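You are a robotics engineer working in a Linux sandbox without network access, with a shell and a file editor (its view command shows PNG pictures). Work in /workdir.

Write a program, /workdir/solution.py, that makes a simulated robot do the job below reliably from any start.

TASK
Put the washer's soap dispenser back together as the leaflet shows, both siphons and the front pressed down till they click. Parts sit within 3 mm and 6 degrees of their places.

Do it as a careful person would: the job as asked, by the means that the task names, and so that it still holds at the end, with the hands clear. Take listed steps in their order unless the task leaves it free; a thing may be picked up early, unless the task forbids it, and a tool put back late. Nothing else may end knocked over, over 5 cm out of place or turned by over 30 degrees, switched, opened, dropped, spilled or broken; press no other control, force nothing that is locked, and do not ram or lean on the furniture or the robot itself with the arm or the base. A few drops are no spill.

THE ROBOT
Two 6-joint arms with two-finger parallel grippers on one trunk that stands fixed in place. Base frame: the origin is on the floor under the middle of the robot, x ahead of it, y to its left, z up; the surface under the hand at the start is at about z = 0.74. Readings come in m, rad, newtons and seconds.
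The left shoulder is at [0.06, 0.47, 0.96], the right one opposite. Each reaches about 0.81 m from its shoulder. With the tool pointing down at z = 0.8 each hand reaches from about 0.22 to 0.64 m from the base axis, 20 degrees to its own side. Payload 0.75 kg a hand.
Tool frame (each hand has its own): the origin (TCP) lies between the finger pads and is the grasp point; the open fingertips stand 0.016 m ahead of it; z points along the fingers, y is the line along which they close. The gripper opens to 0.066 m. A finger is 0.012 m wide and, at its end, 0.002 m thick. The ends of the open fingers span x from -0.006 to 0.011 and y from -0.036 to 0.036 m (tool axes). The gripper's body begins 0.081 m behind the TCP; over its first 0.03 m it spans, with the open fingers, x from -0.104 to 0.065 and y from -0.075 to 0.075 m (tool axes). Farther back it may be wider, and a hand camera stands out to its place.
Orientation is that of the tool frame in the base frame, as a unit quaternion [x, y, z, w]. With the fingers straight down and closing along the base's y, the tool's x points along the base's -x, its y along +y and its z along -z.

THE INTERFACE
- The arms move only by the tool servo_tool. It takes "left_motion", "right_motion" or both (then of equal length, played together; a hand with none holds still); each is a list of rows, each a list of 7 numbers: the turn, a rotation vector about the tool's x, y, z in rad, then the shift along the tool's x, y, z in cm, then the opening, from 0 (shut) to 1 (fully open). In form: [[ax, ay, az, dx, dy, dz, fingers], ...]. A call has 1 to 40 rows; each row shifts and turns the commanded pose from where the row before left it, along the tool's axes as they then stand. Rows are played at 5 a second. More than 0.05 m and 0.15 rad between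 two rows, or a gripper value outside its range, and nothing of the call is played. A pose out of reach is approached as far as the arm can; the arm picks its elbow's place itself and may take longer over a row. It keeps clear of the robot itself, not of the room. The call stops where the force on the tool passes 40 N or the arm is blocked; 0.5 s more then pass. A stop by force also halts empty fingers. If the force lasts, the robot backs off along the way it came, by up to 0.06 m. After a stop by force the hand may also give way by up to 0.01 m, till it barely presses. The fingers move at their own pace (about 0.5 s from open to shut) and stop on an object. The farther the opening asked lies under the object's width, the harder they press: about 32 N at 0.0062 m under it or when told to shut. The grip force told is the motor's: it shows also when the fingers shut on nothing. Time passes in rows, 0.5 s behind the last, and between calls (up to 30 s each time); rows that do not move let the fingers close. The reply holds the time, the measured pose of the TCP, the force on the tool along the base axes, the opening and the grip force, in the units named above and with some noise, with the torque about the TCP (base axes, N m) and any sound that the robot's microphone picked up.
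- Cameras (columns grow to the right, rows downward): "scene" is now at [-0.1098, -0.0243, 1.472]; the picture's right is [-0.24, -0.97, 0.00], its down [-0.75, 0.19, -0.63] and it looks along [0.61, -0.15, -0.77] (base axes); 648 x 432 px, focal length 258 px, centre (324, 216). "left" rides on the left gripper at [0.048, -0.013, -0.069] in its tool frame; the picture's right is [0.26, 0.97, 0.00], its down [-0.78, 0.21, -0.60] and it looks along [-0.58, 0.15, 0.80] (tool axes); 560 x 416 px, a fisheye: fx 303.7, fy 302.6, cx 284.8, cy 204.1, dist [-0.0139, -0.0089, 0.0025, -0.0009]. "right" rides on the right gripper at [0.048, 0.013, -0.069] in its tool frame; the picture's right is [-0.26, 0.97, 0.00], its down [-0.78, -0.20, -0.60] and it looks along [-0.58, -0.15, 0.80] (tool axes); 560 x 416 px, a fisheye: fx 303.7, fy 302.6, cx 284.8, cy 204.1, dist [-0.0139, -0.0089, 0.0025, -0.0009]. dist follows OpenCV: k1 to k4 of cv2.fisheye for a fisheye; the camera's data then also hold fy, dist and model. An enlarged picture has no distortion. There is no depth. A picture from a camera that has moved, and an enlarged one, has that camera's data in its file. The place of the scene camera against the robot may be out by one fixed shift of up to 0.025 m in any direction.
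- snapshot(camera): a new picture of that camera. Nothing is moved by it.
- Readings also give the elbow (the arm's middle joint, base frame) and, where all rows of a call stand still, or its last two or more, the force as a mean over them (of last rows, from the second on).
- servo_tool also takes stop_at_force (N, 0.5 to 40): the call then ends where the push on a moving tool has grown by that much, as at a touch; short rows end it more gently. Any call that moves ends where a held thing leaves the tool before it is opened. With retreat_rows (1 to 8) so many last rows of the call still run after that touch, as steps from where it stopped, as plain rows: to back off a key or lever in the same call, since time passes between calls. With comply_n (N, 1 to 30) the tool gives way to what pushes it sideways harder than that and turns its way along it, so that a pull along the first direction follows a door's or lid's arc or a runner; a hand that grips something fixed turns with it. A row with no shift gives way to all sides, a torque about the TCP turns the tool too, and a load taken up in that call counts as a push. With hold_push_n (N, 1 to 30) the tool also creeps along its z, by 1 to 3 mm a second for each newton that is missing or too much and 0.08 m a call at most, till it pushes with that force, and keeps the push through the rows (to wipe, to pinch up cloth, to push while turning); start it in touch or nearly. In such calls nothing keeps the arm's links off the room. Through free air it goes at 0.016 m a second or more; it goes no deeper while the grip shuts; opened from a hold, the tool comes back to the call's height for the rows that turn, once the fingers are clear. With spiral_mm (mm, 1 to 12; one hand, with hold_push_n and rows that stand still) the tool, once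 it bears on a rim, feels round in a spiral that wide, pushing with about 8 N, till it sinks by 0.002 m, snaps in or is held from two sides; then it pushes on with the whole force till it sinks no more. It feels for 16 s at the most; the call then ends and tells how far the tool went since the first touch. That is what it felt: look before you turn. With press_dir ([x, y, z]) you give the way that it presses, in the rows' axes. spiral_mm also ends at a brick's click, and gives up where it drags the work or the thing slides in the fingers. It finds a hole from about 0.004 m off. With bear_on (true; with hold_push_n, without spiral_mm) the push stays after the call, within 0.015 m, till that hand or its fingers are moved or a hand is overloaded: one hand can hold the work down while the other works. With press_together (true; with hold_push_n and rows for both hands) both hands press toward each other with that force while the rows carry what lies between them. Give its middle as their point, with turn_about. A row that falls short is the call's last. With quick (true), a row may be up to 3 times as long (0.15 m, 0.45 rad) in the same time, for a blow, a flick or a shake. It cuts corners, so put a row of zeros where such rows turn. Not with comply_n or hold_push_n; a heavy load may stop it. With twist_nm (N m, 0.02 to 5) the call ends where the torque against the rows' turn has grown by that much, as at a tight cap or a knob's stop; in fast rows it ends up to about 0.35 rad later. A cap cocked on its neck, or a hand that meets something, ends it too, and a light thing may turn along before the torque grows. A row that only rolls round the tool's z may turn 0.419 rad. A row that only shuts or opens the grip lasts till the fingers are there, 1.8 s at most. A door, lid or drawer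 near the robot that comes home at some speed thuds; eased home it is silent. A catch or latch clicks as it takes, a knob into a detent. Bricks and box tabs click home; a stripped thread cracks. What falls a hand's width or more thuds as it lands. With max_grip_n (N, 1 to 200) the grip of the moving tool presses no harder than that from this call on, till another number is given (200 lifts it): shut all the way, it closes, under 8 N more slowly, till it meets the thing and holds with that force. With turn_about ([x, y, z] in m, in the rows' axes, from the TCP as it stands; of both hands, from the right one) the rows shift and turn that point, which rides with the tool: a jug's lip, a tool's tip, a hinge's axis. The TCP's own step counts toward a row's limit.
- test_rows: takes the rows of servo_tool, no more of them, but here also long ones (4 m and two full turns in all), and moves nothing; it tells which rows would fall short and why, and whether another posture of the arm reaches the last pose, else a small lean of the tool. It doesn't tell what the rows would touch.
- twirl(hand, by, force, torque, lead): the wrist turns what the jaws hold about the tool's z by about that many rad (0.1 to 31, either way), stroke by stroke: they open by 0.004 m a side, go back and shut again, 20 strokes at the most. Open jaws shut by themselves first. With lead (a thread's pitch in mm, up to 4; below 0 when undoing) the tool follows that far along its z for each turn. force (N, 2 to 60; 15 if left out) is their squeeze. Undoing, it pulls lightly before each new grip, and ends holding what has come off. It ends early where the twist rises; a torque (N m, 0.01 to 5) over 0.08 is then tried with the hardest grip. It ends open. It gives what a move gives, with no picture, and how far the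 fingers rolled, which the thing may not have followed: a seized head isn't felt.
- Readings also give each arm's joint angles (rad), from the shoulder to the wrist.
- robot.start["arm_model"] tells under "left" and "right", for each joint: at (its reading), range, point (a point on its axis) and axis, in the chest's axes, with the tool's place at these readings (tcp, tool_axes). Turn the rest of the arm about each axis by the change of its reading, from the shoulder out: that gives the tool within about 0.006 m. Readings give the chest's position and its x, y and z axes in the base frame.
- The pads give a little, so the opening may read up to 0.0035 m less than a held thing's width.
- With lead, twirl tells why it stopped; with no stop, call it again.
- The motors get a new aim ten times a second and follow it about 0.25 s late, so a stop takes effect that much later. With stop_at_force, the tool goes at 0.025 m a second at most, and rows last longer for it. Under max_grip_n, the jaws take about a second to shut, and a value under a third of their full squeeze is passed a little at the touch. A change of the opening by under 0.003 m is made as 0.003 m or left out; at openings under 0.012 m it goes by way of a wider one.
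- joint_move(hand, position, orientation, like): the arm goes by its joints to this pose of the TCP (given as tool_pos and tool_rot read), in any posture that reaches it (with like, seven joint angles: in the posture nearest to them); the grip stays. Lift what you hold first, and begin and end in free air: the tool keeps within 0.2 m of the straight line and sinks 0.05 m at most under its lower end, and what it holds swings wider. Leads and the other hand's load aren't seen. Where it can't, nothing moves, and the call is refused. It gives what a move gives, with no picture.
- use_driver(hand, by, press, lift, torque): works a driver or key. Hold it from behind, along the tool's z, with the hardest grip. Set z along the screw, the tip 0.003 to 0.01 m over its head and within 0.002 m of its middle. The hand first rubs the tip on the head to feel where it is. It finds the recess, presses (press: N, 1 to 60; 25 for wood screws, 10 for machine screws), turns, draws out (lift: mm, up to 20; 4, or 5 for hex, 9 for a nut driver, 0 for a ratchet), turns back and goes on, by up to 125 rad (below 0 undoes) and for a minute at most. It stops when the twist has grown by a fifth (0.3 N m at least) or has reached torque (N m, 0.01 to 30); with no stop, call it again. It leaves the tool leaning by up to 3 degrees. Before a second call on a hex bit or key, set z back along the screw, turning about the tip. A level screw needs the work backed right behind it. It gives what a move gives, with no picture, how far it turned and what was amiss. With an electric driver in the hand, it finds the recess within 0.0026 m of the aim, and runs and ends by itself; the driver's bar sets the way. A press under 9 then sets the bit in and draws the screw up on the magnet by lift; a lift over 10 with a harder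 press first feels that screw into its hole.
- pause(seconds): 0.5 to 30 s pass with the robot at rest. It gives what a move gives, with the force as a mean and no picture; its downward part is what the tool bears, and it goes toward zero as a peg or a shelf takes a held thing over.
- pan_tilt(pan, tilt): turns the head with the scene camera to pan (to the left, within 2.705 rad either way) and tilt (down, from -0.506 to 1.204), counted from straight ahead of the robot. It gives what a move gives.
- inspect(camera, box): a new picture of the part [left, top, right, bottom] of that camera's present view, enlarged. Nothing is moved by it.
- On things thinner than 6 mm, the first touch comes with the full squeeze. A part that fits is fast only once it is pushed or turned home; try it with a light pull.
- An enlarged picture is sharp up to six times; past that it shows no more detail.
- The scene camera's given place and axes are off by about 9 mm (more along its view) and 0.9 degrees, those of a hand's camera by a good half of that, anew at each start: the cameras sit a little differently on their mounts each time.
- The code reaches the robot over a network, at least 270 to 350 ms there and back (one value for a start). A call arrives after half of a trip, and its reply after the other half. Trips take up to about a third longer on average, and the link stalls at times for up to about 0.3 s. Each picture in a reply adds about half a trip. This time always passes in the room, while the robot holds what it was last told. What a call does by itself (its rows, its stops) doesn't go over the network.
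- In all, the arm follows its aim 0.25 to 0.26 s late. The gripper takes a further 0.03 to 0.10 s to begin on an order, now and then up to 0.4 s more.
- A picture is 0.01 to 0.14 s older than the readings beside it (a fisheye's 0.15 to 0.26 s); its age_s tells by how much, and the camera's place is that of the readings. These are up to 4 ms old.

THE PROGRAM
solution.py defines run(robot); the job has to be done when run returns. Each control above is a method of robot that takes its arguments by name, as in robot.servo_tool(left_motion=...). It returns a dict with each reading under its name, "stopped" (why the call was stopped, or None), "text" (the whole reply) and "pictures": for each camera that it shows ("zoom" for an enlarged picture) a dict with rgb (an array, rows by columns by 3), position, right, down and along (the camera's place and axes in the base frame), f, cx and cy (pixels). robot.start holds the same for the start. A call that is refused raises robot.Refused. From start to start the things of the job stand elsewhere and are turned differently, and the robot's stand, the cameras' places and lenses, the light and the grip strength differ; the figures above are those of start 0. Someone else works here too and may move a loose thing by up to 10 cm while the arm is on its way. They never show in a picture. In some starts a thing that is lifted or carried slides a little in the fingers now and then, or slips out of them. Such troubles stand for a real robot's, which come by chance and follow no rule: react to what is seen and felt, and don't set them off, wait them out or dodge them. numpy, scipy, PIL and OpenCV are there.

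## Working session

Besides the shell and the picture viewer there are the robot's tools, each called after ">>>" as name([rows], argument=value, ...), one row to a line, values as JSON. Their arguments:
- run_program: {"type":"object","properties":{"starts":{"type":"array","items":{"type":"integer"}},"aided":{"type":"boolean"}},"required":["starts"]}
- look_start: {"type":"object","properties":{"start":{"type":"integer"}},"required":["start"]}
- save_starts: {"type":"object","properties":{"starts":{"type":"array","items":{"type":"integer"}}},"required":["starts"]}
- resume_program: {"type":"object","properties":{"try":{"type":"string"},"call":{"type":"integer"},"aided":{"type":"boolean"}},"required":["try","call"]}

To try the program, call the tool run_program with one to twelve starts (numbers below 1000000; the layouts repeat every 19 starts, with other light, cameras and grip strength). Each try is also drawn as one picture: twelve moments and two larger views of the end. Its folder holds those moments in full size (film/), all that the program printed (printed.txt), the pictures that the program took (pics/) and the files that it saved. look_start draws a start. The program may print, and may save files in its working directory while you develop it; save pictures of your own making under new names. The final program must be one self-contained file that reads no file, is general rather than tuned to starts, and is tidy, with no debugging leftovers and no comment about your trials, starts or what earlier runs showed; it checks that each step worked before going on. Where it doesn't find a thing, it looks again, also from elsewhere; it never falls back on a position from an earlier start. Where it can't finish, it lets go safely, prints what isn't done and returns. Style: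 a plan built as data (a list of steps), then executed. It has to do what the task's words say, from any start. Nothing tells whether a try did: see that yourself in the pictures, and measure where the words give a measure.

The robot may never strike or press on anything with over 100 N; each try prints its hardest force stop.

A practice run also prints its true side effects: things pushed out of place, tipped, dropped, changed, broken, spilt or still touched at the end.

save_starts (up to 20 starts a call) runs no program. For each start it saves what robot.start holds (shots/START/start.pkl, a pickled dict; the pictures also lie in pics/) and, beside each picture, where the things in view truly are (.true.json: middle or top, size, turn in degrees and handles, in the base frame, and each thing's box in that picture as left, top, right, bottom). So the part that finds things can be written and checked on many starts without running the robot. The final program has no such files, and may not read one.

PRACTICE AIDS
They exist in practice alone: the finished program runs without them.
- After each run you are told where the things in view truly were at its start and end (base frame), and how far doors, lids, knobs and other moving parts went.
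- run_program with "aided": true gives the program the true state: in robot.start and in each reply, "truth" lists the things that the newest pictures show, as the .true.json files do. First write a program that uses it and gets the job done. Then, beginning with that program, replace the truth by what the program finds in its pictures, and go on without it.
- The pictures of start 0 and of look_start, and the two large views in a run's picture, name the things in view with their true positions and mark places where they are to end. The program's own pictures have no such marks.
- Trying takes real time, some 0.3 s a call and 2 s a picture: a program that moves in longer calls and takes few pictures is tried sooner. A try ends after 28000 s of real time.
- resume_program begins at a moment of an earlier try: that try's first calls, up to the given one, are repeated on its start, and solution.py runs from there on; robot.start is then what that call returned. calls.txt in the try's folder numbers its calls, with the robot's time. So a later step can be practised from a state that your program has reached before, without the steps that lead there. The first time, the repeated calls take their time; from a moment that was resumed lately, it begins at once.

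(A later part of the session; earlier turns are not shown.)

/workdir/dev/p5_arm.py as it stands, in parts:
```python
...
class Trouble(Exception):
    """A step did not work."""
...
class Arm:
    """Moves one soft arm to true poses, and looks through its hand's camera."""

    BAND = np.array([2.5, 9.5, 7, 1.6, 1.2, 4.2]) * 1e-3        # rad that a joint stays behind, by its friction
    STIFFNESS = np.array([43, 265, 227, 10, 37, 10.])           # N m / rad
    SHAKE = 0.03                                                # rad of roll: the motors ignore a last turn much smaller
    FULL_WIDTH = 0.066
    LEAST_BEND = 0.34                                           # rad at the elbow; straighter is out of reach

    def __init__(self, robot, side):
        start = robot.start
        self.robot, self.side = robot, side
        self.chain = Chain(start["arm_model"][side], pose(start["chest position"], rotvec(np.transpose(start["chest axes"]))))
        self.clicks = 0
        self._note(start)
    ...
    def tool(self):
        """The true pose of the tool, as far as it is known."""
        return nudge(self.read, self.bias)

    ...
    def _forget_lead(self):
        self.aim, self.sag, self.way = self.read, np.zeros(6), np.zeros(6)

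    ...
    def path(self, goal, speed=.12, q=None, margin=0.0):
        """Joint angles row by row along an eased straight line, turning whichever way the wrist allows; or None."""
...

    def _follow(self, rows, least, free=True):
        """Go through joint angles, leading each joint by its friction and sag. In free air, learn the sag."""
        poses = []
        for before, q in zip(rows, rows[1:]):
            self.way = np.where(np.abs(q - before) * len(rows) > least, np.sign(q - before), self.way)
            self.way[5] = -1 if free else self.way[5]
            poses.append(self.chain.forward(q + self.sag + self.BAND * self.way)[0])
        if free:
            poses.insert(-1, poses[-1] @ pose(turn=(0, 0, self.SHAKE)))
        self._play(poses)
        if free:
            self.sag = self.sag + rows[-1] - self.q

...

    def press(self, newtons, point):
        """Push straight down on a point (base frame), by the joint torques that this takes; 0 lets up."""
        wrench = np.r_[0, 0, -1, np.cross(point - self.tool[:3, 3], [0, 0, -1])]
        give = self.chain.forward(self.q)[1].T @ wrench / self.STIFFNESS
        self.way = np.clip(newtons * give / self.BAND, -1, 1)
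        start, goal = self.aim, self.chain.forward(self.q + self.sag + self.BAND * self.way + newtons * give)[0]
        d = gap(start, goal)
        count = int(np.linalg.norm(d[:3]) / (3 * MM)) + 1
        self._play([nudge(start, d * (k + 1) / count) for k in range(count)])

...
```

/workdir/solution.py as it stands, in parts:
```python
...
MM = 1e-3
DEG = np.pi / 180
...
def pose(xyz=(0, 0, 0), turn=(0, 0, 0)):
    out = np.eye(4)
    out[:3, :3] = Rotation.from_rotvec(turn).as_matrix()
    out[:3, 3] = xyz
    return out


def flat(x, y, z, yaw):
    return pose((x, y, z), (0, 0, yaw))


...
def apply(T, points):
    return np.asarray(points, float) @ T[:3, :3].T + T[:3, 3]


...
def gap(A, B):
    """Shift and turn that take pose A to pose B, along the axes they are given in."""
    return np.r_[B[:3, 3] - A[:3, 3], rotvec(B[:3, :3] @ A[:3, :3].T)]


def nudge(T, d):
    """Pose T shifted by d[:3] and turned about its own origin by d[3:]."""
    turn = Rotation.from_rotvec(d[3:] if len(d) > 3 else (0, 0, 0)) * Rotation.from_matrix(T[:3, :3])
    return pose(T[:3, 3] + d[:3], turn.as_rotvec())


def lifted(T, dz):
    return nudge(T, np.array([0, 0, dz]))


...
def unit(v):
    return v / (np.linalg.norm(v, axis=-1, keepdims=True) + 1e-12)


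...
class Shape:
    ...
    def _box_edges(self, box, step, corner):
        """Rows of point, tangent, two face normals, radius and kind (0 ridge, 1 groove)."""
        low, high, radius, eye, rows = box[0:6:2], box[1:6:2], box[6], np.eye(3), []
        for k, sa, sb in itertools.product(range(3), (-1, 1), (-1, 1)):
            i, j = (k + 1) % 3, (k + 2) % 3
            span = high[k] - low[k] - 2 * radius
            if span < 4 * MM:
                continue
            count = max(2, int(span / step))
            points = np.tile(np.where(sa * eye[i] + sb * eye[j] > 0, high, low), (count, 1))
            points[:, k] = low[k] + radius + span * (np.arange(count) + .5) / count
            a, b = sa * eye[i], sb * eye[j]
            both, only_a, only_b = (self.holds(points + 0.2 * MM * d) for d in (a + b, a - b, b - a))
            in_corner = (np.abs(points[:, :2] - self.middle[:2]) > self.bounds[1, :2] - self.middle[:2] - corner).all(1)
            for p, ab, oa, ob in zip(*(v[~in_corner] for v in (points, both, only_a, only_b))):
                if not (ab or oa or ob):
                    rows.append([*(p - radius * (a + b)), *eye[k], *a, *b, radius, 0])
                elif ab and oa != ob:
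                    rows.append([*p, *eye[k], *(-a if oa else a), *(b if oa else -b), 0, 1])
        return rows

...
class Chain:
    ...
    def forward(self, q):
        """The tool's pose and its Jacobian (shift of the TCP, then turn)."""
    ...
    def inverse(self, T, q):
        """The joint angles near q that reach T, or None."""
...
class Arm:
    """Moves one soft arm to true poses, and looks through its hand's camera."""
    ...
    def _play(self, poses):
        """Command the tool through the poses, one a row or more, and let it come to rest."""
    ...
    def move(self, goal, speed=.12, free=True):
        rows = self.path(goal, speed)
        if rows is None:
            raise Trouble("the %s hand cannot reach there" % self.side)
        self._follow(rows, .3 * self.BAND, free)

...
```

```bash
cd /workdir; cat runs/013*/log.txt | sed 's/  */ /g'
```

```text
base 1 [ 1.6 -3.1 -6. ] [-1.1 -0. -0.2] [ 0.1 -10.8 6.2 15.7 -9.2 -8.4] ++-++-
base 1 [-0.4 -0.7 -6.4] [-0.4 0.4 -0.3] [ -0.2 -19.5 3.2 16.5 -5.6 -12.9] +-++--
base 1 [-0.3 1.6 2.6] [ 0.5 -0.1 0.2] [ -0.6 -16.5 3.6 11.6 -2.3 -7.6] +--++-
s 1 [-0.1 -0.5 1. ] [-0.2 -0.2 0.3] [ -1.5 -15.7 6.9 16.2 -7.6 -4.9] ----+-
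 t 1 [-0. 0.2 1.9] [ 0. -0.1 0.1] [ -1.1 -14.8 6.7 14.2 -7.3 -7.3] ---+--
s 3 [-0.2 0.3 -0.5] [0.1 0. 0.1] [ 0.7 -13.5 3.8 14.6 -6.2 -5.7] ++-++-
 t 5 [ 0.2 -0.8 0.7] [-0.4 -0.2 0.3] [ -0.3 -14.8 13. 17.5 -9.3 -8.8] ++--+-
s 2 [-0.1 0.7 0.8] [ 0.3 -0. -0.1] [ 1.4 -16.9 4.4 14.8 -2.3 -5.2] +---+-
 t 5 [-1. -1.2 2.7] [-0.3 -0.3 0.4] [ -0.3 -13.7 8.6 18.2 -10.5 -3.4] +---+-
s 2 [ 0.2 -0.1 -0.8] [-0.1 0.3 -0.2] [ -1.2 -11.6 6.9 16.1 -7.9 -7.5] -+--+-
 t 5 [ 0.2 1.1 -0.3] [ 0.2 0.4 -0.2] [ -0.3 -13.1 9.1 11.3 -1. -5.6] -+-+--
dz 1 [-1.6 -2.1 -1. ] [-0.3 0.2 0.2] [-0.1 -8.9 -0. 10.8 -3.2 -2.8] -+++--
 t 5 [ 0.7 0.2 -3.8] [ 0.3 -0.1 -0.4] [ 0.3 -13. -5.7 15.7 -3.8 -4.7] -+++--
dz 1 [1.4 2.1 4.6] [ 0.5 -0.3 -0.1] [ 0.6 -10.6 2.1 14.4 -3.7 -5.3] -+++--
 t 5 [0.4 0.3 1.3] [ 0.1 0.1 -0.2] [ 1.1 -12.5 -3. 13. 0.8 -7.3] -+++--
dz 1 [0.4 1.2 3.5] [ 0.3 -0.2 0.2] [ 0.8 -9.8 2. 12.4 -1.6 -4.9] -+++--
 t 5 [-0.3 0.3 0.3] [ 0.1 0.2 -0.2] [ 1.4 -12.8 -2.1 12.8 -2.5 -10.4] -++-+-
dz 1 [0.6 0.9 2.6] [ 0.1 -0.1 0.3] [ 1.8 -13.7 7.9 12.8 -10.3 -7.2] -+++--
 t 2 [0. 0.1 0.3] [ 0. -0.1 0.5] [ 1.9 -13.9 0.8 10.9 -2. -0.5] -+++--
base 1 [-0.8 3.6 4. ] [ 0.9 -0.5 -0. ] [-1.8 -0. -3. 0.8 3. -0.7] --+++-
base 1 [ 0. -0.4 -0.4] [ 0.1 0.1 -0.2] [ 1. -0.5 -3.6 -1.9 3.5 -0.6] -+--+-
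base 1 [ 0.5 -0.6 -0.2] [-0.1 0.1 0.1] [ 2.6 -3.5 -0.4 -1.1 0.2 1.8] ++--+-
s 3 [1.6 0.2 0.8] [-0. -0.4 0.1] [ 1.1 -3. 3.7 2.7 2.2 -3.9] +-----
 t 3 [-0.1 0. 2.6] [-0. -0.1 0.2] [ 0.9 0.8 5.3 0.3 4.7 -1.3] +--++-
s 2 [-0.1 0.6 -0.2] [ 0.3 0. -0.3] [ 0.1 -1.9 -1.9 -4.2 5.1 -2.1] ---+--
 t 5 [-1.1 0.4 2. ] [ 0.4 0.4 -0. ] [ 2.6 0.9 2.4 -5.2 0.5 7.2] ---++-
s 2 [-0.4 0.8 0.3] [ 0. 0.1 -0.3] [ 2.6 -1.2 -1.3 -3.5 2.9 -1.2] +--++-
 t 5 [0.2 1.2 1.9] [-0.2 -0.1 0.3] [-0.6 0.5 2.3 -0.8 1.7 3.8] +--++-
s 3 [-0.1 0.5 0.6] [ 0.1 -0.2 -0.1] [ 1.7 -0.8 -0.8 -1.5 2.8 -2.2] +-++--
 t 5 [0.6 1.2 0.5] [ 0.3 -0.5 -0.2] [ 1.4 0.4 -2.5 -1.7 7.9 -4.2] +-++--
dz 1 [-1.5 -0.4 -2. ] [-0.2 0.6 0.5] [ 1.5 -6.8 -0.2 -3.5 1.1 4.6] ++++--
 t 5 [ 0.7 1.4 -2.9] [0.2 0.1 0. ] [ 1.3 -7.3 -3. -5.6 6.4 -2. ] ++++--
dz 1 [-0.2 0.3 2. ] [-0. -0. 0.6] [ 0. -3.9 -0.2 -5.2 0.7 6.8] ++++--
 t 5 [1.3 0.1 0.2] [-0. -0.4 0.2] [ 0.2 -6.3 -3.7 -2.5 7.9 -0.7] +++---
dz 1 [ 1.1 -0.2 1.6] [-0. -0.3 0.1] [ 0.3 -3.8 -1.3 0.5 6.5 -0.6] +++---
 t 5 [ 0.3 -0.5 -0. ] [-0.2 -0. 0. ] [-0.1 -6.9 -2.9 -0.9 4.9 -2.3] +++-+-
dz 1 [ 1.6 -0.4 1.6] [-0.1 -0.4 0.3] [-0.2 -3. -2.2 4.5 6.8 -0.1] +++---
 t 5 [0.6 0.2 0.1] [ 0. -0.1 0.1] [ 0.1 -7. -2.5 -2.7 3.2 -0.3] +++++-
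```

```bash
cd /workdir; cat > /tmp/body.py <<'E'

import pickle
def down(p,yaw,pitch=0): return flat(*p,yaw*DEG)@np.diag([-1.,1,-1,1])@pose(turn=(0,pitch*DEG,0))
def run(robot):
    L,R=Arm(robot,'left'),Arm(robot,'right')
    L.move(down([.42,.33,1.02],0))
    out=[]
    R.move(down([.48,-.47,.92],0)); c0=R.chain.inverse(R.aim,R.q)
    off=np.array([15,-30,-25,20,25,25])*1e-3
    def go(tag,d):
        c=c0+np.array(d)*1e-3
        R._play([R.chain.forward(c+off*s)[0] for s in(1,1,1,1,.6,.3,0,0)]); out.append((tag,d,(R.q-c)*1e3,gap(R.aim,R.read)*1e3))
    for i in range(8): go('same',[0]*6)
    for i in range(20): go('j5',[0,0,0,0,i*1.,0])
    for i in range(14): go('j4',[0,0,0,i*1.5,0,0])
    for i in range(14): go('j3',[0,0,i*1.5,0,0,0])
    f=lambda a:' '.join('%.1f'%x for x in a)
    open('log.txt','w').write('\n'.join('%s %.1f | %s | %s'%(t,sum(d),f(e),f(g)) for t,d,e,g in out))
E
cat dev/p[1-5]*.py /tmp/body.py > solution.py; python3 -c "import solution"
```

```text
(no output)
```

>>> run_program(starts=[0])

```text
start 0: the program ran to its end; ended at 166 s after 58 calls; force stops 0; side effects: none; picture: runs/014_start0/film.png
truly, at the start (base frame, m): soap dispenser middle [0.447, 0.073, 0.765], turned -164.0 degrees; soap divider middle [0.429, -0.348, 0.778], turned -82.0 degrees; prewash insert middle [0.448, -0.154, 0.778], turned -97.0 degrees; bleach siphon middle [0.364, -0.247, 0.774], turned 76.0 degrees; softener siphon middle [0.442, -0.257, 0.774], turned -172.0 degrees; dispenser front middle [0.439, -0.422, 0.786], turned -82.0 degrees; draining board middle [0.421, -0.291, 0.752], turned -82.0 degrees; network plug middle [0.566, -0.538, 0.746], turned 90.0 degrees; dispenser leaflet middle [0.767, -0.15, 0.873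], turned -81.0 degrees; network plug middle [0.566, -0.582, 0.746], turned 90.0 degrees; bottom letter boxes door middle [0.547, -0.706, 1.07], turned to 0.0 degrees (shut 0.0, open 105.0); power plug middle [0.568, -0.638, 0.745], turned 90.0 degrees
truly, at the end (base frame, m): soap dispenser middle [0.447, 0.073, 0.765], turned -164.0 degrees; soap divider middle [0.429, -0.348, 0.778], turned -82.0 degrees; prewash insert middle [0.448, -0.154, 0.778], turned -97.0 degrees; bleach siphon middle [0.364, -0.247, 0.774], turned 76.0 degrees; softener siphon middle [0.442, -0.257, 0.774], turned -172.0 degrees; dispenser front middle [0.439, -0.422, 0.786], turned -82.0 degrees; network plug middle [0.566, -0.538, 0.746], turned 90.0 degrees; network plug middle [0.566, -0.582, 0.746], turned 90.0 degrees; draining board middle [0.421, -0.291, 0.752], turned -82.0 degrees; power plug middle [0.568, -0.638, 0.745], turned 90.0 degrees; bottom letter boxes door middle [0.547, -0.706, 1.07], turned to 0.0 degrees (shut 0.0, open 105.0); blue network lead middle [0.698, -0.56, 0.743]; teal t-shirt middle [0.63, 0.433, 0.781], its own corners (two of the hem, then the upper outer ends) [[0.694, 0.433, 0.746], [0.633, 0.43, 0.746], [0.595, 0.527, 0.746], [0.68, 0.352, 0.746]], the middle of its top edge [0.555, 0.462, 0.751], 18% lying open; black power lead middle [0.698, -0.66, 0.742]; third letter boxes door middle [0.547, -0.706, 1.21], turned to 0.0 degrees (shut 0.0, open 105.0); washing tub middle [0.715, 0.44, 0.777], turned 0.0 degrees
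truly, parts that move: bottom letter boxes door turns from 0 (shut) to 105 (open) degrees: 0 at the start, 0 to 0 on the way, 0 at the end; third letter boxes door turns from 0 (shut) to 105 (open) degrees: 0 at the start, 0 to 0 on the way, 0 at the end
```

```bash
cd /workdir; cat runs/014*/log.txt
```

```text
same 0.0 | 2.3 -6.6 -3.1 12.2 -0.5 -1.8 | 1.3 3.2 3.7 11.3 -10.2 -0.4
same 0.0 | 3.9 -9.3 -2.4 10.2 -2.6 1.9 | 1.7 3.5 4.6 9.5 -14.4 -1.8
same 0.0 | 2.6 -8.5 -5.5 10.5 1.9 2.0 | 1.7 3.0 5.2 9.8 -12.1 -3.3
same 0.0 | 0.3 -6.6 -2.5 15.6 -3.4 -1.6 | 1.7 3.0 3.5 14.4 -12.5 -3.8
same 0.0 | 0.5 -5.2 -8.0 14.2 1.7 -3.9 | 2.4 2.8 4.5 13.2 -11.5 -0.9
same 0.0 | 2.4 -5.1 -7.9 10.5 1.7 -0.0 | 2.3 3.0 4.4 9.7 -11.2 -1.4
same 0.0 | 2.4 -10.0 -0.6 12.0 -3.8 1.8 | 1.3 3.2 4.4 11.1 -14.4 -3.9
same 0.0 | 3.1 -6.4 -7.5 10.8 1.8 2.1 | 2.2 3.3 4.8 10.0 -12.1 -2.9
j5 0.0 | 0.1 -8.9 -3.9 15.1 -0.1 -5.2 | 1.6 2.8 4.9 14.0 -12.9 -0.2
j5 1.0 | -0.8 -5.4 -8.1 14.1 0.8 -4.9 | 2.6 2.3 4.6 13.1 -12.8 -1.0
j5 2.0 | -0.1 -8.6 -3.5 15.4 -5.2 -3.7 | 2.5 2.8 4.7 14.2 -17.4 -2.1
j5 3.0 | -0.7 -7.0 -3.9 14.1 -4.2 -0.1 | 2.3 2.3 4.1 13.0 -15.1 -5.8
j5 4.0 | -0.7 -8.5 -3.4 14.0 -4.0 -2.1 | 2.2 2.3 4.6 13.0 -16.0 -3.8
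j5 5.0 | -0.9 -5.8 -6.3 15.7 -1.4 -3.9 | 2.5 2.5 4.2 14.6 -13.6 -2.8
j5 6.0 | 0.1 -3.1 -9.5 14.0 2.7 -3.9 | 2.6 2.6 4.0 13.1 -10.0 -1.1
j5 7.0 | -0.9 -3.5 -9.3 14.5 -0.0 -1.8 | 3.0 2.3 4.1 13.5 -12.8 -4.5
j5 8.0 | -1.3 -8.8 -4.0 15.1 -4.5 -1.9 | 2.5 2.2 4.8 14.0 -17.3 -5.0
j5 9.0 | -0.8 -7.0 -3.7 15.3 -5.3 -5.0 | 2.5 2.5 4.0 14.2 -16.1 -1.4
j5 10.0 | -0.7 -5.0 -10.0 14.7 0.5 -3.7 | 3.2 2.4 4.9 13.6 -14.6 -2.3
j5 11.0 | -2.2 -8.5 -2.5 15.5 -5.3 -4.9 | 2.2 2.0 4.3 14.4 -16.3 -3.0
j5 12.0 | -1.0 -8.6 -3.6 14.4 -5.3 -7.0 | 2.5 2.3 4.7 13.4 -17.6 0.7
j5 13.0 | 0.4 -8.9 -2.5 12.6 -6.2 0.2 | 2.4 2.5 4.4 11.7 -17.6 -4.5
j5 14.0 | -2.4 -5.5 -4.4 17.8 -3.4 -3.5 | 2.3 2.3 3.6 16.5 -13.4 -5.5
j5 15.0 | -0.8 -6.9 -1.0 14.6 -6.4 -3.8 | 1.9 2.4 3.2 13.5 -14.4 -2.5
j5 16.0 | 1.0 -5.1 -4.0 12.6 -5.2 -2.1 | 2.5 2.8 3.3 11.7 -14.4 -1.7
j5 17.0 | -0.6 -3.7 -8.4 14.1 2.1 -2.1 | 2.3 2.4 3.9 13.1 -10.0 -3.7
j5 18.0 | -2.5 -4.5 -5.9 17.5 -4.6 -3.9 | 2.9 2.2 3.5 16.2 -15.0 -5.0
j5 19.0 | -2.7 -4.5 -5.5 17.5 -3.4 -4.7 | 2.6 2.1 3.4 16.3 -13.5 -4.4
j4 0.0 | -0.8 -6.6 -2.2 14.6 -7.0 -3.8 | 2.4 2.4 3.5 13.5 -15.9 -2.4
j4 1.5 | -2.5 -5.6 -6.3 14.0 -1.3 -3.8 | 2.5 1.5 4.2 13.0 -13.3 -3.9
j4 3.0 | -0.9 -6.1 -5.9 16.4 -3.6 -3.8 | 2.8 2.6 4.3 15.2 -15.8 -3.3
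j4 4.5 | 0.1 -7.1 -3.2 12.6 -7.4 1.8 | 2.8 2.4 4.0 11.7 -17.7 -6.5
j4 6.0 | -2.7 -5.3 -4.0 16.3 -8.6 -3.9 | 3.2 1.9 3.4 15.0 -17.9 -4.9
j4 7.5 | -3.0 -3.0 -3.2 16.9 -5.3 -6.6 | 2.2 1.9 2.2 15.6 -11.7 -2.8
j4 9.0 | -1.6 -8.0 -0.6 15.1 -10.5 -4.7 | 2.6 2.1 3.6 13.9 -19.3 -2.7
j4 10.5 | 0.2 -2.2 -8.3 15.7 -3.4 -0.0 | 3.4 3.0 3.3 14.6 -13.9 -5.6
j4 12.0 | -2.2 -8.3 1.3 16.3 -12.4 -4.3 | 2.4 2.0 3.2 14.9 -19.6 -4.2
j4 13.5 | -3.7 -3.9 -4.2 18.3 -5.5 -4.1 | 2.6 1.8 2.9 16.9 -13.7 -6.6
j4 15.0 | -2.6 -6.9 -0.9 16.6 -10.5 -7.0 | 2.7 1.9 3.3 15.2 -18.6 -2.0
j4 16.5 | -1.5 -4.7 -2.6 12.8 -10.2 -3.8 | 3.1 1.7 2.8 11.7 -17.6 -2.7
j4 18.0 | -3.4 -3.5 -9.7 17.5 -1.5 -1.8 | 3.5 1.8 4.3 16.1 -14.8 -8.0
j4 19.5 | -2.4 -5.0 -2.5 18.6 -8.3 -5.1 | 2.7 2.4 2.9 17.1 -16.0 -4.4
j3 0.0 | -0.7 -3.7 -6.3 12.5 -3.6 -0.0 | 2.8 2.0 3.4 11.5 -13.7 -5.3
j3 1.5 | -0.5 -4.7 -1.9 14.1 -7.0 -4.1 | 2.2 2.4 2.5 13.0 -13.6 -1.7
j3 3.0 | -1.1 -4.8 -0.2 15.3 -10.7 -3.9 | 2.4 2.4 2.1 14.1 -15.9 -2.9
j3 4.5 | -0.8 -6.1 -1.4 14.0 -8.7 -2.2 | 2.4 2.3 3.0 12.9 -16.2 -3.9
j3 6.0 | -2.2 -6.5 -1.6 14.3 -10.1 -2.1 | 2.8 1.7 3.2 13.1 -18.3 -5.6
j3 7.5 | -3.9 -7.9 1.2 14.6 -10.3 -5.2 | 2.0 1.1 3.0 13.5 -17.2 -4.3
j3 9.0 | -3.9 -6.3 -4.3 17.6 -5.3 -9.0 | 2.7 1.6 3.9 16.2 -16.1 -1.5
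j3 10.5 | -0.8 -8.4 -0.1 14.2 -10.5 -1.8 | 2.5 2.3 3.6 13.1 -19.1 -4.5
j3 12.0 | -1.1 -5.3 -2.5 15.2 -8.8 -3.9 | 2.8 2.4 2.9 14.0 -16.6 -3.0
j3 13.5 | -1.0 -4.9 -2.6 15.5 -8.7 -1.5 | 2.8 2.4 2.8 14.3 -16.2 -5.5
j3 15.0 | -0.4 -6.5 -3.7 12.2 -8.3 -4.0 | 3.1 2.1 3.7 11.3 -18.6 -1.2
j3 16.5 | -2.6 -6.9 -3.1 15.4 -10.1 -3.9 | 3.3 1.7 3.7 14.2 -20.1 -4.8
j3 18.0 | 0.2 -4.7 -5.4 14.1 -5.7 -4.0 | 3.1 2.7 3.4 13.0 -15.8 -1.3
j3 19.5 | -0.6 -6.8 -2.7 15.5 -7.6 0.2 | 2.7 2.6 3.6 14.2 -17.2 -6.8
```

```bash
cd /workdir; python3 - <<'E'
s=open('dev/p5_arm.py').read()
a=s.index("    def _follow("); b=s.index("    def press(")
s=s[:a]+'''    def move(self, *goals, speed=.12):
        """Go through true poses in straight lines, leading each joint by its sag and its friction."""
        legs = [[self.q]]
        for goal in goals:
            legs.append(self.path(goal, speed, legs[-1][-1]))
            if legs[-1] is None:
                raise Trouble("the %s hand cannot reach there" % self.side)
        poses = []
        for rows in legs[1:]:
            for before, q in zip(rows, rows[1:]):
                self.way = np.where(np.abs(q - before) * len(rows) > .3 * self.BAND, np.sign(q - before), self.way)
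                poses.append(self.chain.forward(q + self.sag + self.BAND * self.way)[0])
        self._play(poses)
        self.lead = self.aim[2, 3] - self.read[2, 3]
        return legs[-1][-1] - self.q

    def settle(self, goal, within=1.0 * MM, point=(0, 0, 0), speed=.12):
        """Come down to a pose, always from the same side so that the joints' friction repeats, and correct
        until the point (tool frame) is that near the vertical through its goal."""
        outward = unit((goal[:3, 3] - self.chain.shoulder) * [1, 1, 0])
        above = nudge(goal, MM * (outward + 1.5 * np.cross([0, 0, 1], outward) + [0, 0, 10]))
        for attempt in range(8):
            self.sag = self.sag + (1 if attempt < 2 else .6) * self.move(above, goal, speed=speed)
            miss, turn = apply(goal, point) - apply(self.tool, point), np.linalg.norm(gap(self.tool, goal)[3:])
            if np.hypot(*miss[:2]) < within * (1 + attempt / 8) and abs(miss[2]) < max(MM, within) and turn < 8 * MM + 4 * within:
                return

    def sink(self, height, speed=.02):
        """Go on straight down to a height of the TCP. Returns how far it stays above that."""
        drop = self.aim[2, 3] - self.lead + self.bias[2] - height
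        count = int(abs(drop) / (.2 * speed)) + 1
        self._play([lifted(self.aim, -drop * (k + 1) / count) for k in range(count)])
        return self.tool[2, 3] - height

'''+s[b:]
s=s.replace("""    SHAKE = 0.03                                                # rad of roll: the motors ignore a last turn much smaller
""","")
s=s.replace("self.aim, self.sag, self.way = self.read, np.zeros(6), np.zeros(6)","self.aim, self.lead, self.sag, self.way = self.read, 0.0, np.zeros(6), np.zeros(6)")
s=s.replace("self.sag = self.sag + (1 if attempt < 2 else .6) * self.move(above, goal, speed=speed)","short = self.move(above, goal, speed=speed)\n            self.sag = self.sag + short * (1 if attempt < 2 else .6)")
open('dev/p5_arm.py','w').write(s)
E
cat > /tmp/body.py <<'E'

def down(p,yaw,pitch=0): return flat(*p,yaw*DEG)@np.diag([-1.,1,-1,1])@pose(turn=(0,pitch*DEG,0))
np.set_printoptions(precision=1,suppress=True,linewidth=170)
def run(robot):
    L,R=Arm(robot,'left'),Arm(robot,'right')
    L.move(down([.42,.33,1.02],0))
    rng=np.random.default_rng(0); P=np.array([0,0,.05]); log=open('log.txt','w'); n=[0]
    p0=R._play
    def play(p): n[0]+=1; p0(p)
    R._play=play
    def rep(tag,T):
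        d=gap(T,R.tool); print(tag,n[0],(apply(R.tool,P)-apply(T,P))*1e3,d[3:]/DEG,''.join('+' if w>0 else '-' for w in R.way),file=log); n[0]=0
    for base in(down([.395,0.085,.89],90,-28),down([.37,.02,.88],0,-10)):
        R.move(lifted(base,.05))
        for i in range(4):
            T=nudge(base,np.r_[rng.normal(size=3)*.0015,rng.normal(size=3)*.005])
            R.settle(T,.3e-3,P); rep('s',T)
            for dz in(-.004,-.008,-.02):
                R.sink(T[2,3]+dz); rep('  dz',lifted(T,dz))
        R.move(T); rep('up',T)
    log.close()
E
cat dev/p[1-5]*.py /tmp/body.py > solution.py; python3 -c "import solution"
```

```text
(no output)
```

>>> run_program(starts=[0])

```text
start 0: the program ran to its end; ended at 168 s after 79 calls; force stops 0; side effects: none; picture: runs/015_start0/film.png
truly, at the start (base frame, m): soap dispenser middle [0.447, 0.073, 0.765], turned -164.0 degrees; soap divider middle [0.429, -0.348, 0.778], turned -82.0 degrees; prewash insert middle [0.448, -0.154, 0.778], turned -97.0 degrees; bleach siphon middle [0.364, -0.247, 0.774], turned 76.0 degrees; softener siphon middle [0.442, -0.257, 0.774], turned -172.0 degrees; dispenser front middle [0.439, -0.422, 0.786], turned -82.0 degrees; draining board middle [0.421, -0.291, 0.752], turned -82.0 degrees; network plug middle [0.566, -0.538, 0.746], turned 90.0 degrees; dispenser leaflet middle [0.767, -0.15, 0.873], turned -81.0 degrees; network plug middle [0.566, -0.582, 0.746], turned 90.0 degrees; bottom letter boxes door middle [0.547, -0.706, 1.07], turned to 0.0 degrees (shut 0.0, open 105.0); power plug middle [0.568, -0.638, 0.745], turned 90.0 degrees
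truly, at the end (base frame, m): soap dispenser middle [0.447, 0.073, 0.765], turned -164.0 degrees; soap divider middle [0.429, -0.348, 0.778], turned -82.0 degrees; prewash insert middle [0.448, -0.154, 0.778], turned -97.0 degrees; bleach siphon middle [0.364, -0.247, 0.774], turned 76.0 degrees; softener siphon middle [0.442, -0.257, 0.774], turned -172.0 degrees; dispenser front middle [0.439, -0.422, 0.786], turned -82.0 degrees; teal t-shirt middle [0.63, 0.433, 0.781], its own corners (two of the hem, then the upper outer ends) [[0.694, 0.433, 0.746], [0.633, 0.43, 0.746], [0.595, 0.527, 0.746], [0.68, 0.352, 0.746]], the middle of its top edge [0.555, 0.462, 0.751], 18% lying open; draining board middle [0.421, -0.291, 0.752], turned -82.0 degrees; washing tub middle [0.715, 0.44, 0.777], turned 0.0 degrees; dispenser leaflet middle [0.767, -0.15, 0.873], turned -81.0 degrees
truly, parts that move: bottom letter boxes door turns from 0 (shut) to 105 (open) degrees: 0 at the start, 0 to 0 on the way, 0 at the end
```

```bash
cd /workdir; cat runs/015*/log.txt | sed 's/  */ /g'
```

```text
s 3 [ 0.1 -0.1 -0.5] [-0.2 -0.1 0.1] --++--
 dz 1 [ 0.1 -0.4 0.9] [-0.1 -0.1 0.1] --++--
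 dz 1 [0.9 0.5 4. ] [ 0.1 -0.3 0.1] --++--
 dz 1 [1.5 0.8 5.4] [ 0.2 -0.4 -0. ] --++--
s 5 [-0. 0.4 0.6] [0.1 0. 0.2] -+++--
 dz 1 [0.9 0.5 2.8] [ 0.2 -0.2 0.2] -+++--
 dz 1 [1.3 0.5 4.3] [ 0.2 -0.3 0.2] -+++--
 dz 1 [1.3 0.3 4.5] [ 0.2 -0.3 0.1] -+++--
s 8 [ 0.3 0.2 -2.3] [ 0.1 -0. -0.3] --++--
 dz 1 [0.3 0.6 1. ] [ 0.3 -0. -0.3] --++--
 dz 1 [0.6 1. 4.5] [ 0.4 -0.2 -0.3] --++--
 dz 1 [ 1.1 1.2 10.2] [ 0.8 -0.5 -0.3] --++--
s 8 [0.6 0.1 1.9] [ 0.1 -0. -0.1] --++--
 dz 1 [1. 0.8 3.8] [ 0.4 -0.3 0. ] --++--
 dz 1 [2.1 1.1 7.3] [ 0.6 -0.4 -0. ] --++--
 dz 1 [ 2. 1.4 12. ] [ 0.9 -0.7 0. ] --++--
up 1 [ 1.9 -0.7 -0.3] [-0. -0.2 -0.3] ++--++
s 9 [0.2 1.2 2.3] [0.3 0. 0. ] -++--+
 dz 1 [0.2 1. 0.6] [0.4 0. 0.2] -++--+
 dz 1 [0.2 1.1 0.4] [0.4 0. 0.3] -++--+
 dz 1 [ 0.1 1.2 -0. ] [0.4 0.1 0.3] -++--+
s 5 [-0.2 0.1 0.2] [-0. -0.1 -0. ] -++--+
 dz 1 [0.2 0.5 2. ] [ 0.1 -0.2 0.1] -++--+
 dz 1 [-0. -0. 0.5] [-0. -0.1 0.2] -++--+
 dz 1 [0.4 0.6 1.9] [ 0.2 -0.3 0.2] -++--+
s 8 [ 0.3 -1.1 -3.1] [-0.2 0.1 -0.1] --+--+
 dz 1 [ 0.3 -1.3 1. ] [-0.2 0.1 -0.1] --+--+
 dz 1 [ 0.8 -0.6 2.8] [ 0.1 -0. -0.1] --+--+
 dz 1 [1.2 0.6 8.8] [ 0.6 -0.2 -0.1] --+--+
s 6 [ 0.3 -0. 0.6] [ 0.1 -0.1 -0.1] -++--+
 dz 1 [0.9 1.2 2.7] [ 0.4 -0.3 -0. ] -++--+
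 dz 1 [1.1 1.3 4.3] [ 0.5 -0.3 0.1] -++--+
 dz 1 [1.2 1.8 4.1] [ 0.6 -0.3 0.1] -++--+
up 1 [ 0.7 0.5 -2. ] [-0.1 0.1 -0.1] +--++-
```

```bash
cd /workdir; python3 - <<'E'
s=open('dev/p5_arm.py').read()
a=s.index("    def move("); b=s.index("    def press(")
s=s[:a]+'''    def _route(self, goal, speed, q=None):
        rows = self.path(goal, speed, q)
        if rows is None:
            raise Trouble("the %s hand cannot reach there" % self.side)
        return rows

    def _follow(self, *legs):
        """Go through lists of joint angles, leading each joint by its sag and its friction."""
        poses = []
        for rows in legs:
            for before, q in zip(rows, rows[1:]):
                self.way = np.where(np.abs(q - before) * (len(rows) - 1) > .2 * self.BAND, np.sign(q - before), self.way)
                poses.append(self.chain.forward(q + self.sag + self.BAND * self.way)[0])
        self.goal = legs[-1][-1]
        self._play(poses)

    def move(self, goal, speed=.12):
        """Go to a true pose in a straight line."""
        self._follow(self._route(goal, speed))

    def settle(self, goal, within=MM, point=(0, 0, 0)):
        """Come down to a pose, each joint always from the same side so that its friction repeats, and correct
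        until the point (tool frame) is that near the vertical through its goal."""
        for attempt in range(8):
            there = self._route(lifted(goal, 10 * MM), .12)
            down = self._route(goal, .03, there[-1])
            back = down[0] - np.where(down[-1] - down[0] < -.2 * self.BAND, -1, 1) * (self.BAND / 2 + 3e-3)
            self._follow(there, [down[0], back, back], [back, down[0]], down)
            self.sag = self.sag + (self.goal - self.q) * (1 if attempt < 2 else .6)
            miss, turn = apply(goal, point) - apply(self.tool, point), np.linalg.norm(gap(self.tool, goal)[3:])
            if np.hypot(*miss[:2]) < within * (1 + attempt / 8) and abs(miss[2]) < max(MM, within) and turn < 8 * MM + 4 * within:
                break
        self.goal = self.goal - (self.goal - self.q) * (1 if attempt < 2 else .6)

    def shift(self, by, speed=.02):
        """Go on from the last goal without turning. Returns how far the hand stays short of the new one."""
        goal = nudge(nudge(self.chain.forward(self.goal)[0], self.bias), np.asarray(by))
        self._follow(self._route(goal, speed, self.goal))
        return goal[:3, 3] - self.tool[:3, 3]

'''+s[b:]
s=s.replace("self.aim, self.lead, self.sag, self.way = self.read, 0.0, np.zeros(6), np.zeros(6)","self.aim, self.goal, self.sag, self.way = self.read, self.q, np.zeros(6), np.zeros(6)")
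s=s.replace('''            self.sag = self.sag + (self.goal - self.q) * (1 if attempt < 2 else .6)
''','''            learnt = (self.goal - self.q) * (1 if attempt < 2 else .6)
            self.sag, self.goal = self.sag + learnt, self.goal - learnt
''').replace('''                break
        self.goal = self.goal - (self.goal - self.q) * (1 if attempt < 2 else .6)
''','''                return
''')
open('dev/p5_arm.py','w').write(s)
b=open('/tmp/body.py').read()
b=b.replace("for dz in(-.004,-.008,-.02):\n                R.sink(T[2,3]+dz);","for dz,st in((-.004,-.004),(-.008,-.004),(-.02,-.012),(0,.02)):\n                R.shift([0,0,st]);").replace("down([.395,0.085,.89],90,-28)","down([.395,0.075,.89],90,-30)").replace("0,-10)","0,-15)").replace("range(4)","range(3)")
open('/tmp/body.py','w').write(b)
E
cat dev/p[1-5]*.py /tmp/body.py > solution.py; python3 -c "import solution"
```

```text
(no output)
```

>>> run_program(starts=[0])

```text
start 0: the program ran to its end; ended at 173 s after 60 calls; force stops 0; side effects: none; picture: runs/016_start0/film.png
truly, at the start (base frame, m): soap dispenser middle [0.447, 0.073, 0.765], turned -164.0 degrees; soap divider middle [0.429, -0.348, 0.778], turned -82.0 degrees; prewash insert middle [0.448, -0.154, 0.778], turned -97.0 degrees; bleach siphon middle [0.364, -0.247, 0.774], turned 76.0 degrees; softener siphon middle [0.442, -0.257, 0.774], turned -172.0 degrees; dispenser front middle [0.439, -0.422, 0.786], turned -82.0 degrees; draining board middle [0.421, -0.291, 0.752], turned -82.0 degrees; network plug middle [0.566, -0.538, 0.746], turned 90.0 degrees; dispenser leaflet middle [0.767, -0.15, 0.873], turned -81.0 degrees; network plug middle [0.566, -0.582, 0.746], turned 90.0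 degrees; bottom letter boxes door middle [0.547, -0.706, 1.07], turned to 0.0 degrees (shut 0.0, open 105.0); power plug middle [0.568, -0.638, 0.745], turned 90.0 degrees
truly, at the end (base frame, m): soap dispenser middle [0.447, 0.073, 0.765], turned -164.0 degrees; soap divider middle [0.429, -0.348, 0.778], turned -82.0 degrees; prewash insert middle [0.448, -0.154, 0.778], turned -97.0 degrees; bleach siphon middle [0.364, -0.247, 0.774], turned 76.0 degrees; softener siphon middle [0.442, -0.257, 0.774], turned -172.0 degrees; dispenser front middle [0.439, -0.422, 0.786], turned -82.0 degrees; teal t-shirt middle [0.63, 0.433, 0.781], its own corners (two of the hem, then the upper outer ends) [[0.694, 0.433, 0.746], [0.633, 0.43, 0.746], [0.595, 0.527, 0.746], [0.68, 0.352, 0.746]], the middle of its top edge [0.555, 0.462, 0.751], 18% lying open; draining board middle [0.421, -0.291, 0.752], turned -82.0 degrees; washing tub middle [0.715, 0.44, 0.777], turned 0.0 degrees; dispenser leaflet middle [0.767, -0.15, 0.873], turned -81.0 degrees
truly, parts that move: bottom letter boxes door turns from 0 (shut) to 105 (open) degrees: 0 at the start, 0 to 0 on the way, 0 at the end
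```

```bash
cd /workdir; cat runs/016*/log.txt | sed 's/  */ /g'
```

```text
s 9 [ 0. 0.3 -0.4] [ 0.1 0. -0. ] ++++--
 dz 1 [-0.2 0.4 0.8] [ 0.1 0.1 -0. ] ++++--
 dz 1 [-0.4 0.2 0.5] [ 0.1 0.1 -0. ] ++++--
 dz 1 [0. 0.8 0.2] [ 0.2 0.1 -0. ] ++++--
 dz 1 [-1.7 -0.7 -9.1] [-0.5 0.4 0.1] +---++
s 6 [0.1 0.2 0.6] [-0.2 0.1 -0.2] ++++--
 dz 1 [-0.1 0.1 0.4] [-0.2 0.1 -0.1] ++++--
 dz 1 [-0.3 0.1 0.8] [-0.2 0.1 -0.1] ++++--
 dz 1 [-0.4 -0.1 0.3] [-0.2 0.1 -0.1] ++++--
 dz 1 [-1.9 -0.6 -7.2] [-0.5 0.3 0.2] +---++
s 2 [-0.2 0.1 -0.5] [0. 0.2 0.1] ++++--
 dz 1 [-0.1 0.4 -0.1] [-0. 0.1 0.2] ++++--
 dz 1 [-0.2 1. -0.3] [-0. 0.2 0.2] ++++--
 dz 1 [-0.5 0.6 -0.3] [0. 0.3 0.1] ++++--
 dz 1 [-1.5 -0.9 -9.1] [-0.6 0.5 0.3] +---++
up 1 [ 0.2 -1.4 -7.8] [-0.5 0.2 -0.2] +-+--+
s 6 [ 0.2 0.2 -0.2] [-0.1 -0.1 0.3] +++--+
 dz 1 [0.7 1.2 0.8] [ 0.1 -0.2 0.3] +++--+
 dz 1 [0.2 1. 0.6] [ 0. -0.1 0.3] +++--+
 dz 1 [ 0.1 0.7 -0.4] [-0. -0.1 0.3] +++--+
 dz 1 [-1.2 -0.6 -5.4] [-0.6 0.3 -0.1] +--++-
s 6 [-0.2 -0.1 -0. ] [ 0.1 -0.1 0.2] +++--+
 dz 1 [-0.8 -0.5 -1.2] [0. 0. 0.1] +++--+
 dz 1 [-0.5 0. 0.2] [ 0.2 -0. 0.2] +++--+
 dz 1 [-0.4 0.2 0.4] [ 0.2 -0.1 0.2] +++--+
 dz 1 [-1.8 -1.3 -6.5] [-0.6 0.4 0.1] +--++-
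s 4 [-0.2 0.2 0.8] [ 0.1 -0.1 0.2] +++--+
 dz 1 [-0.5 0.2 0.8] [ 0.1 -0. 0.3] +++--+
 dz 1 [-0.5 -0.1 -0.4] [-0. -0.1 0.3] +++--+
 dz 1 [-0.1 0.9 0. ] [ 0.1 -0.1 0.2] +++--+
 dz 1 [-2.4 -1.2 -6.5] [-0.5 0.3 0.4] +--++-
up 1 [-1.5 -1.1 -5. ] [-0.4 0.2 0.2] ----++
```

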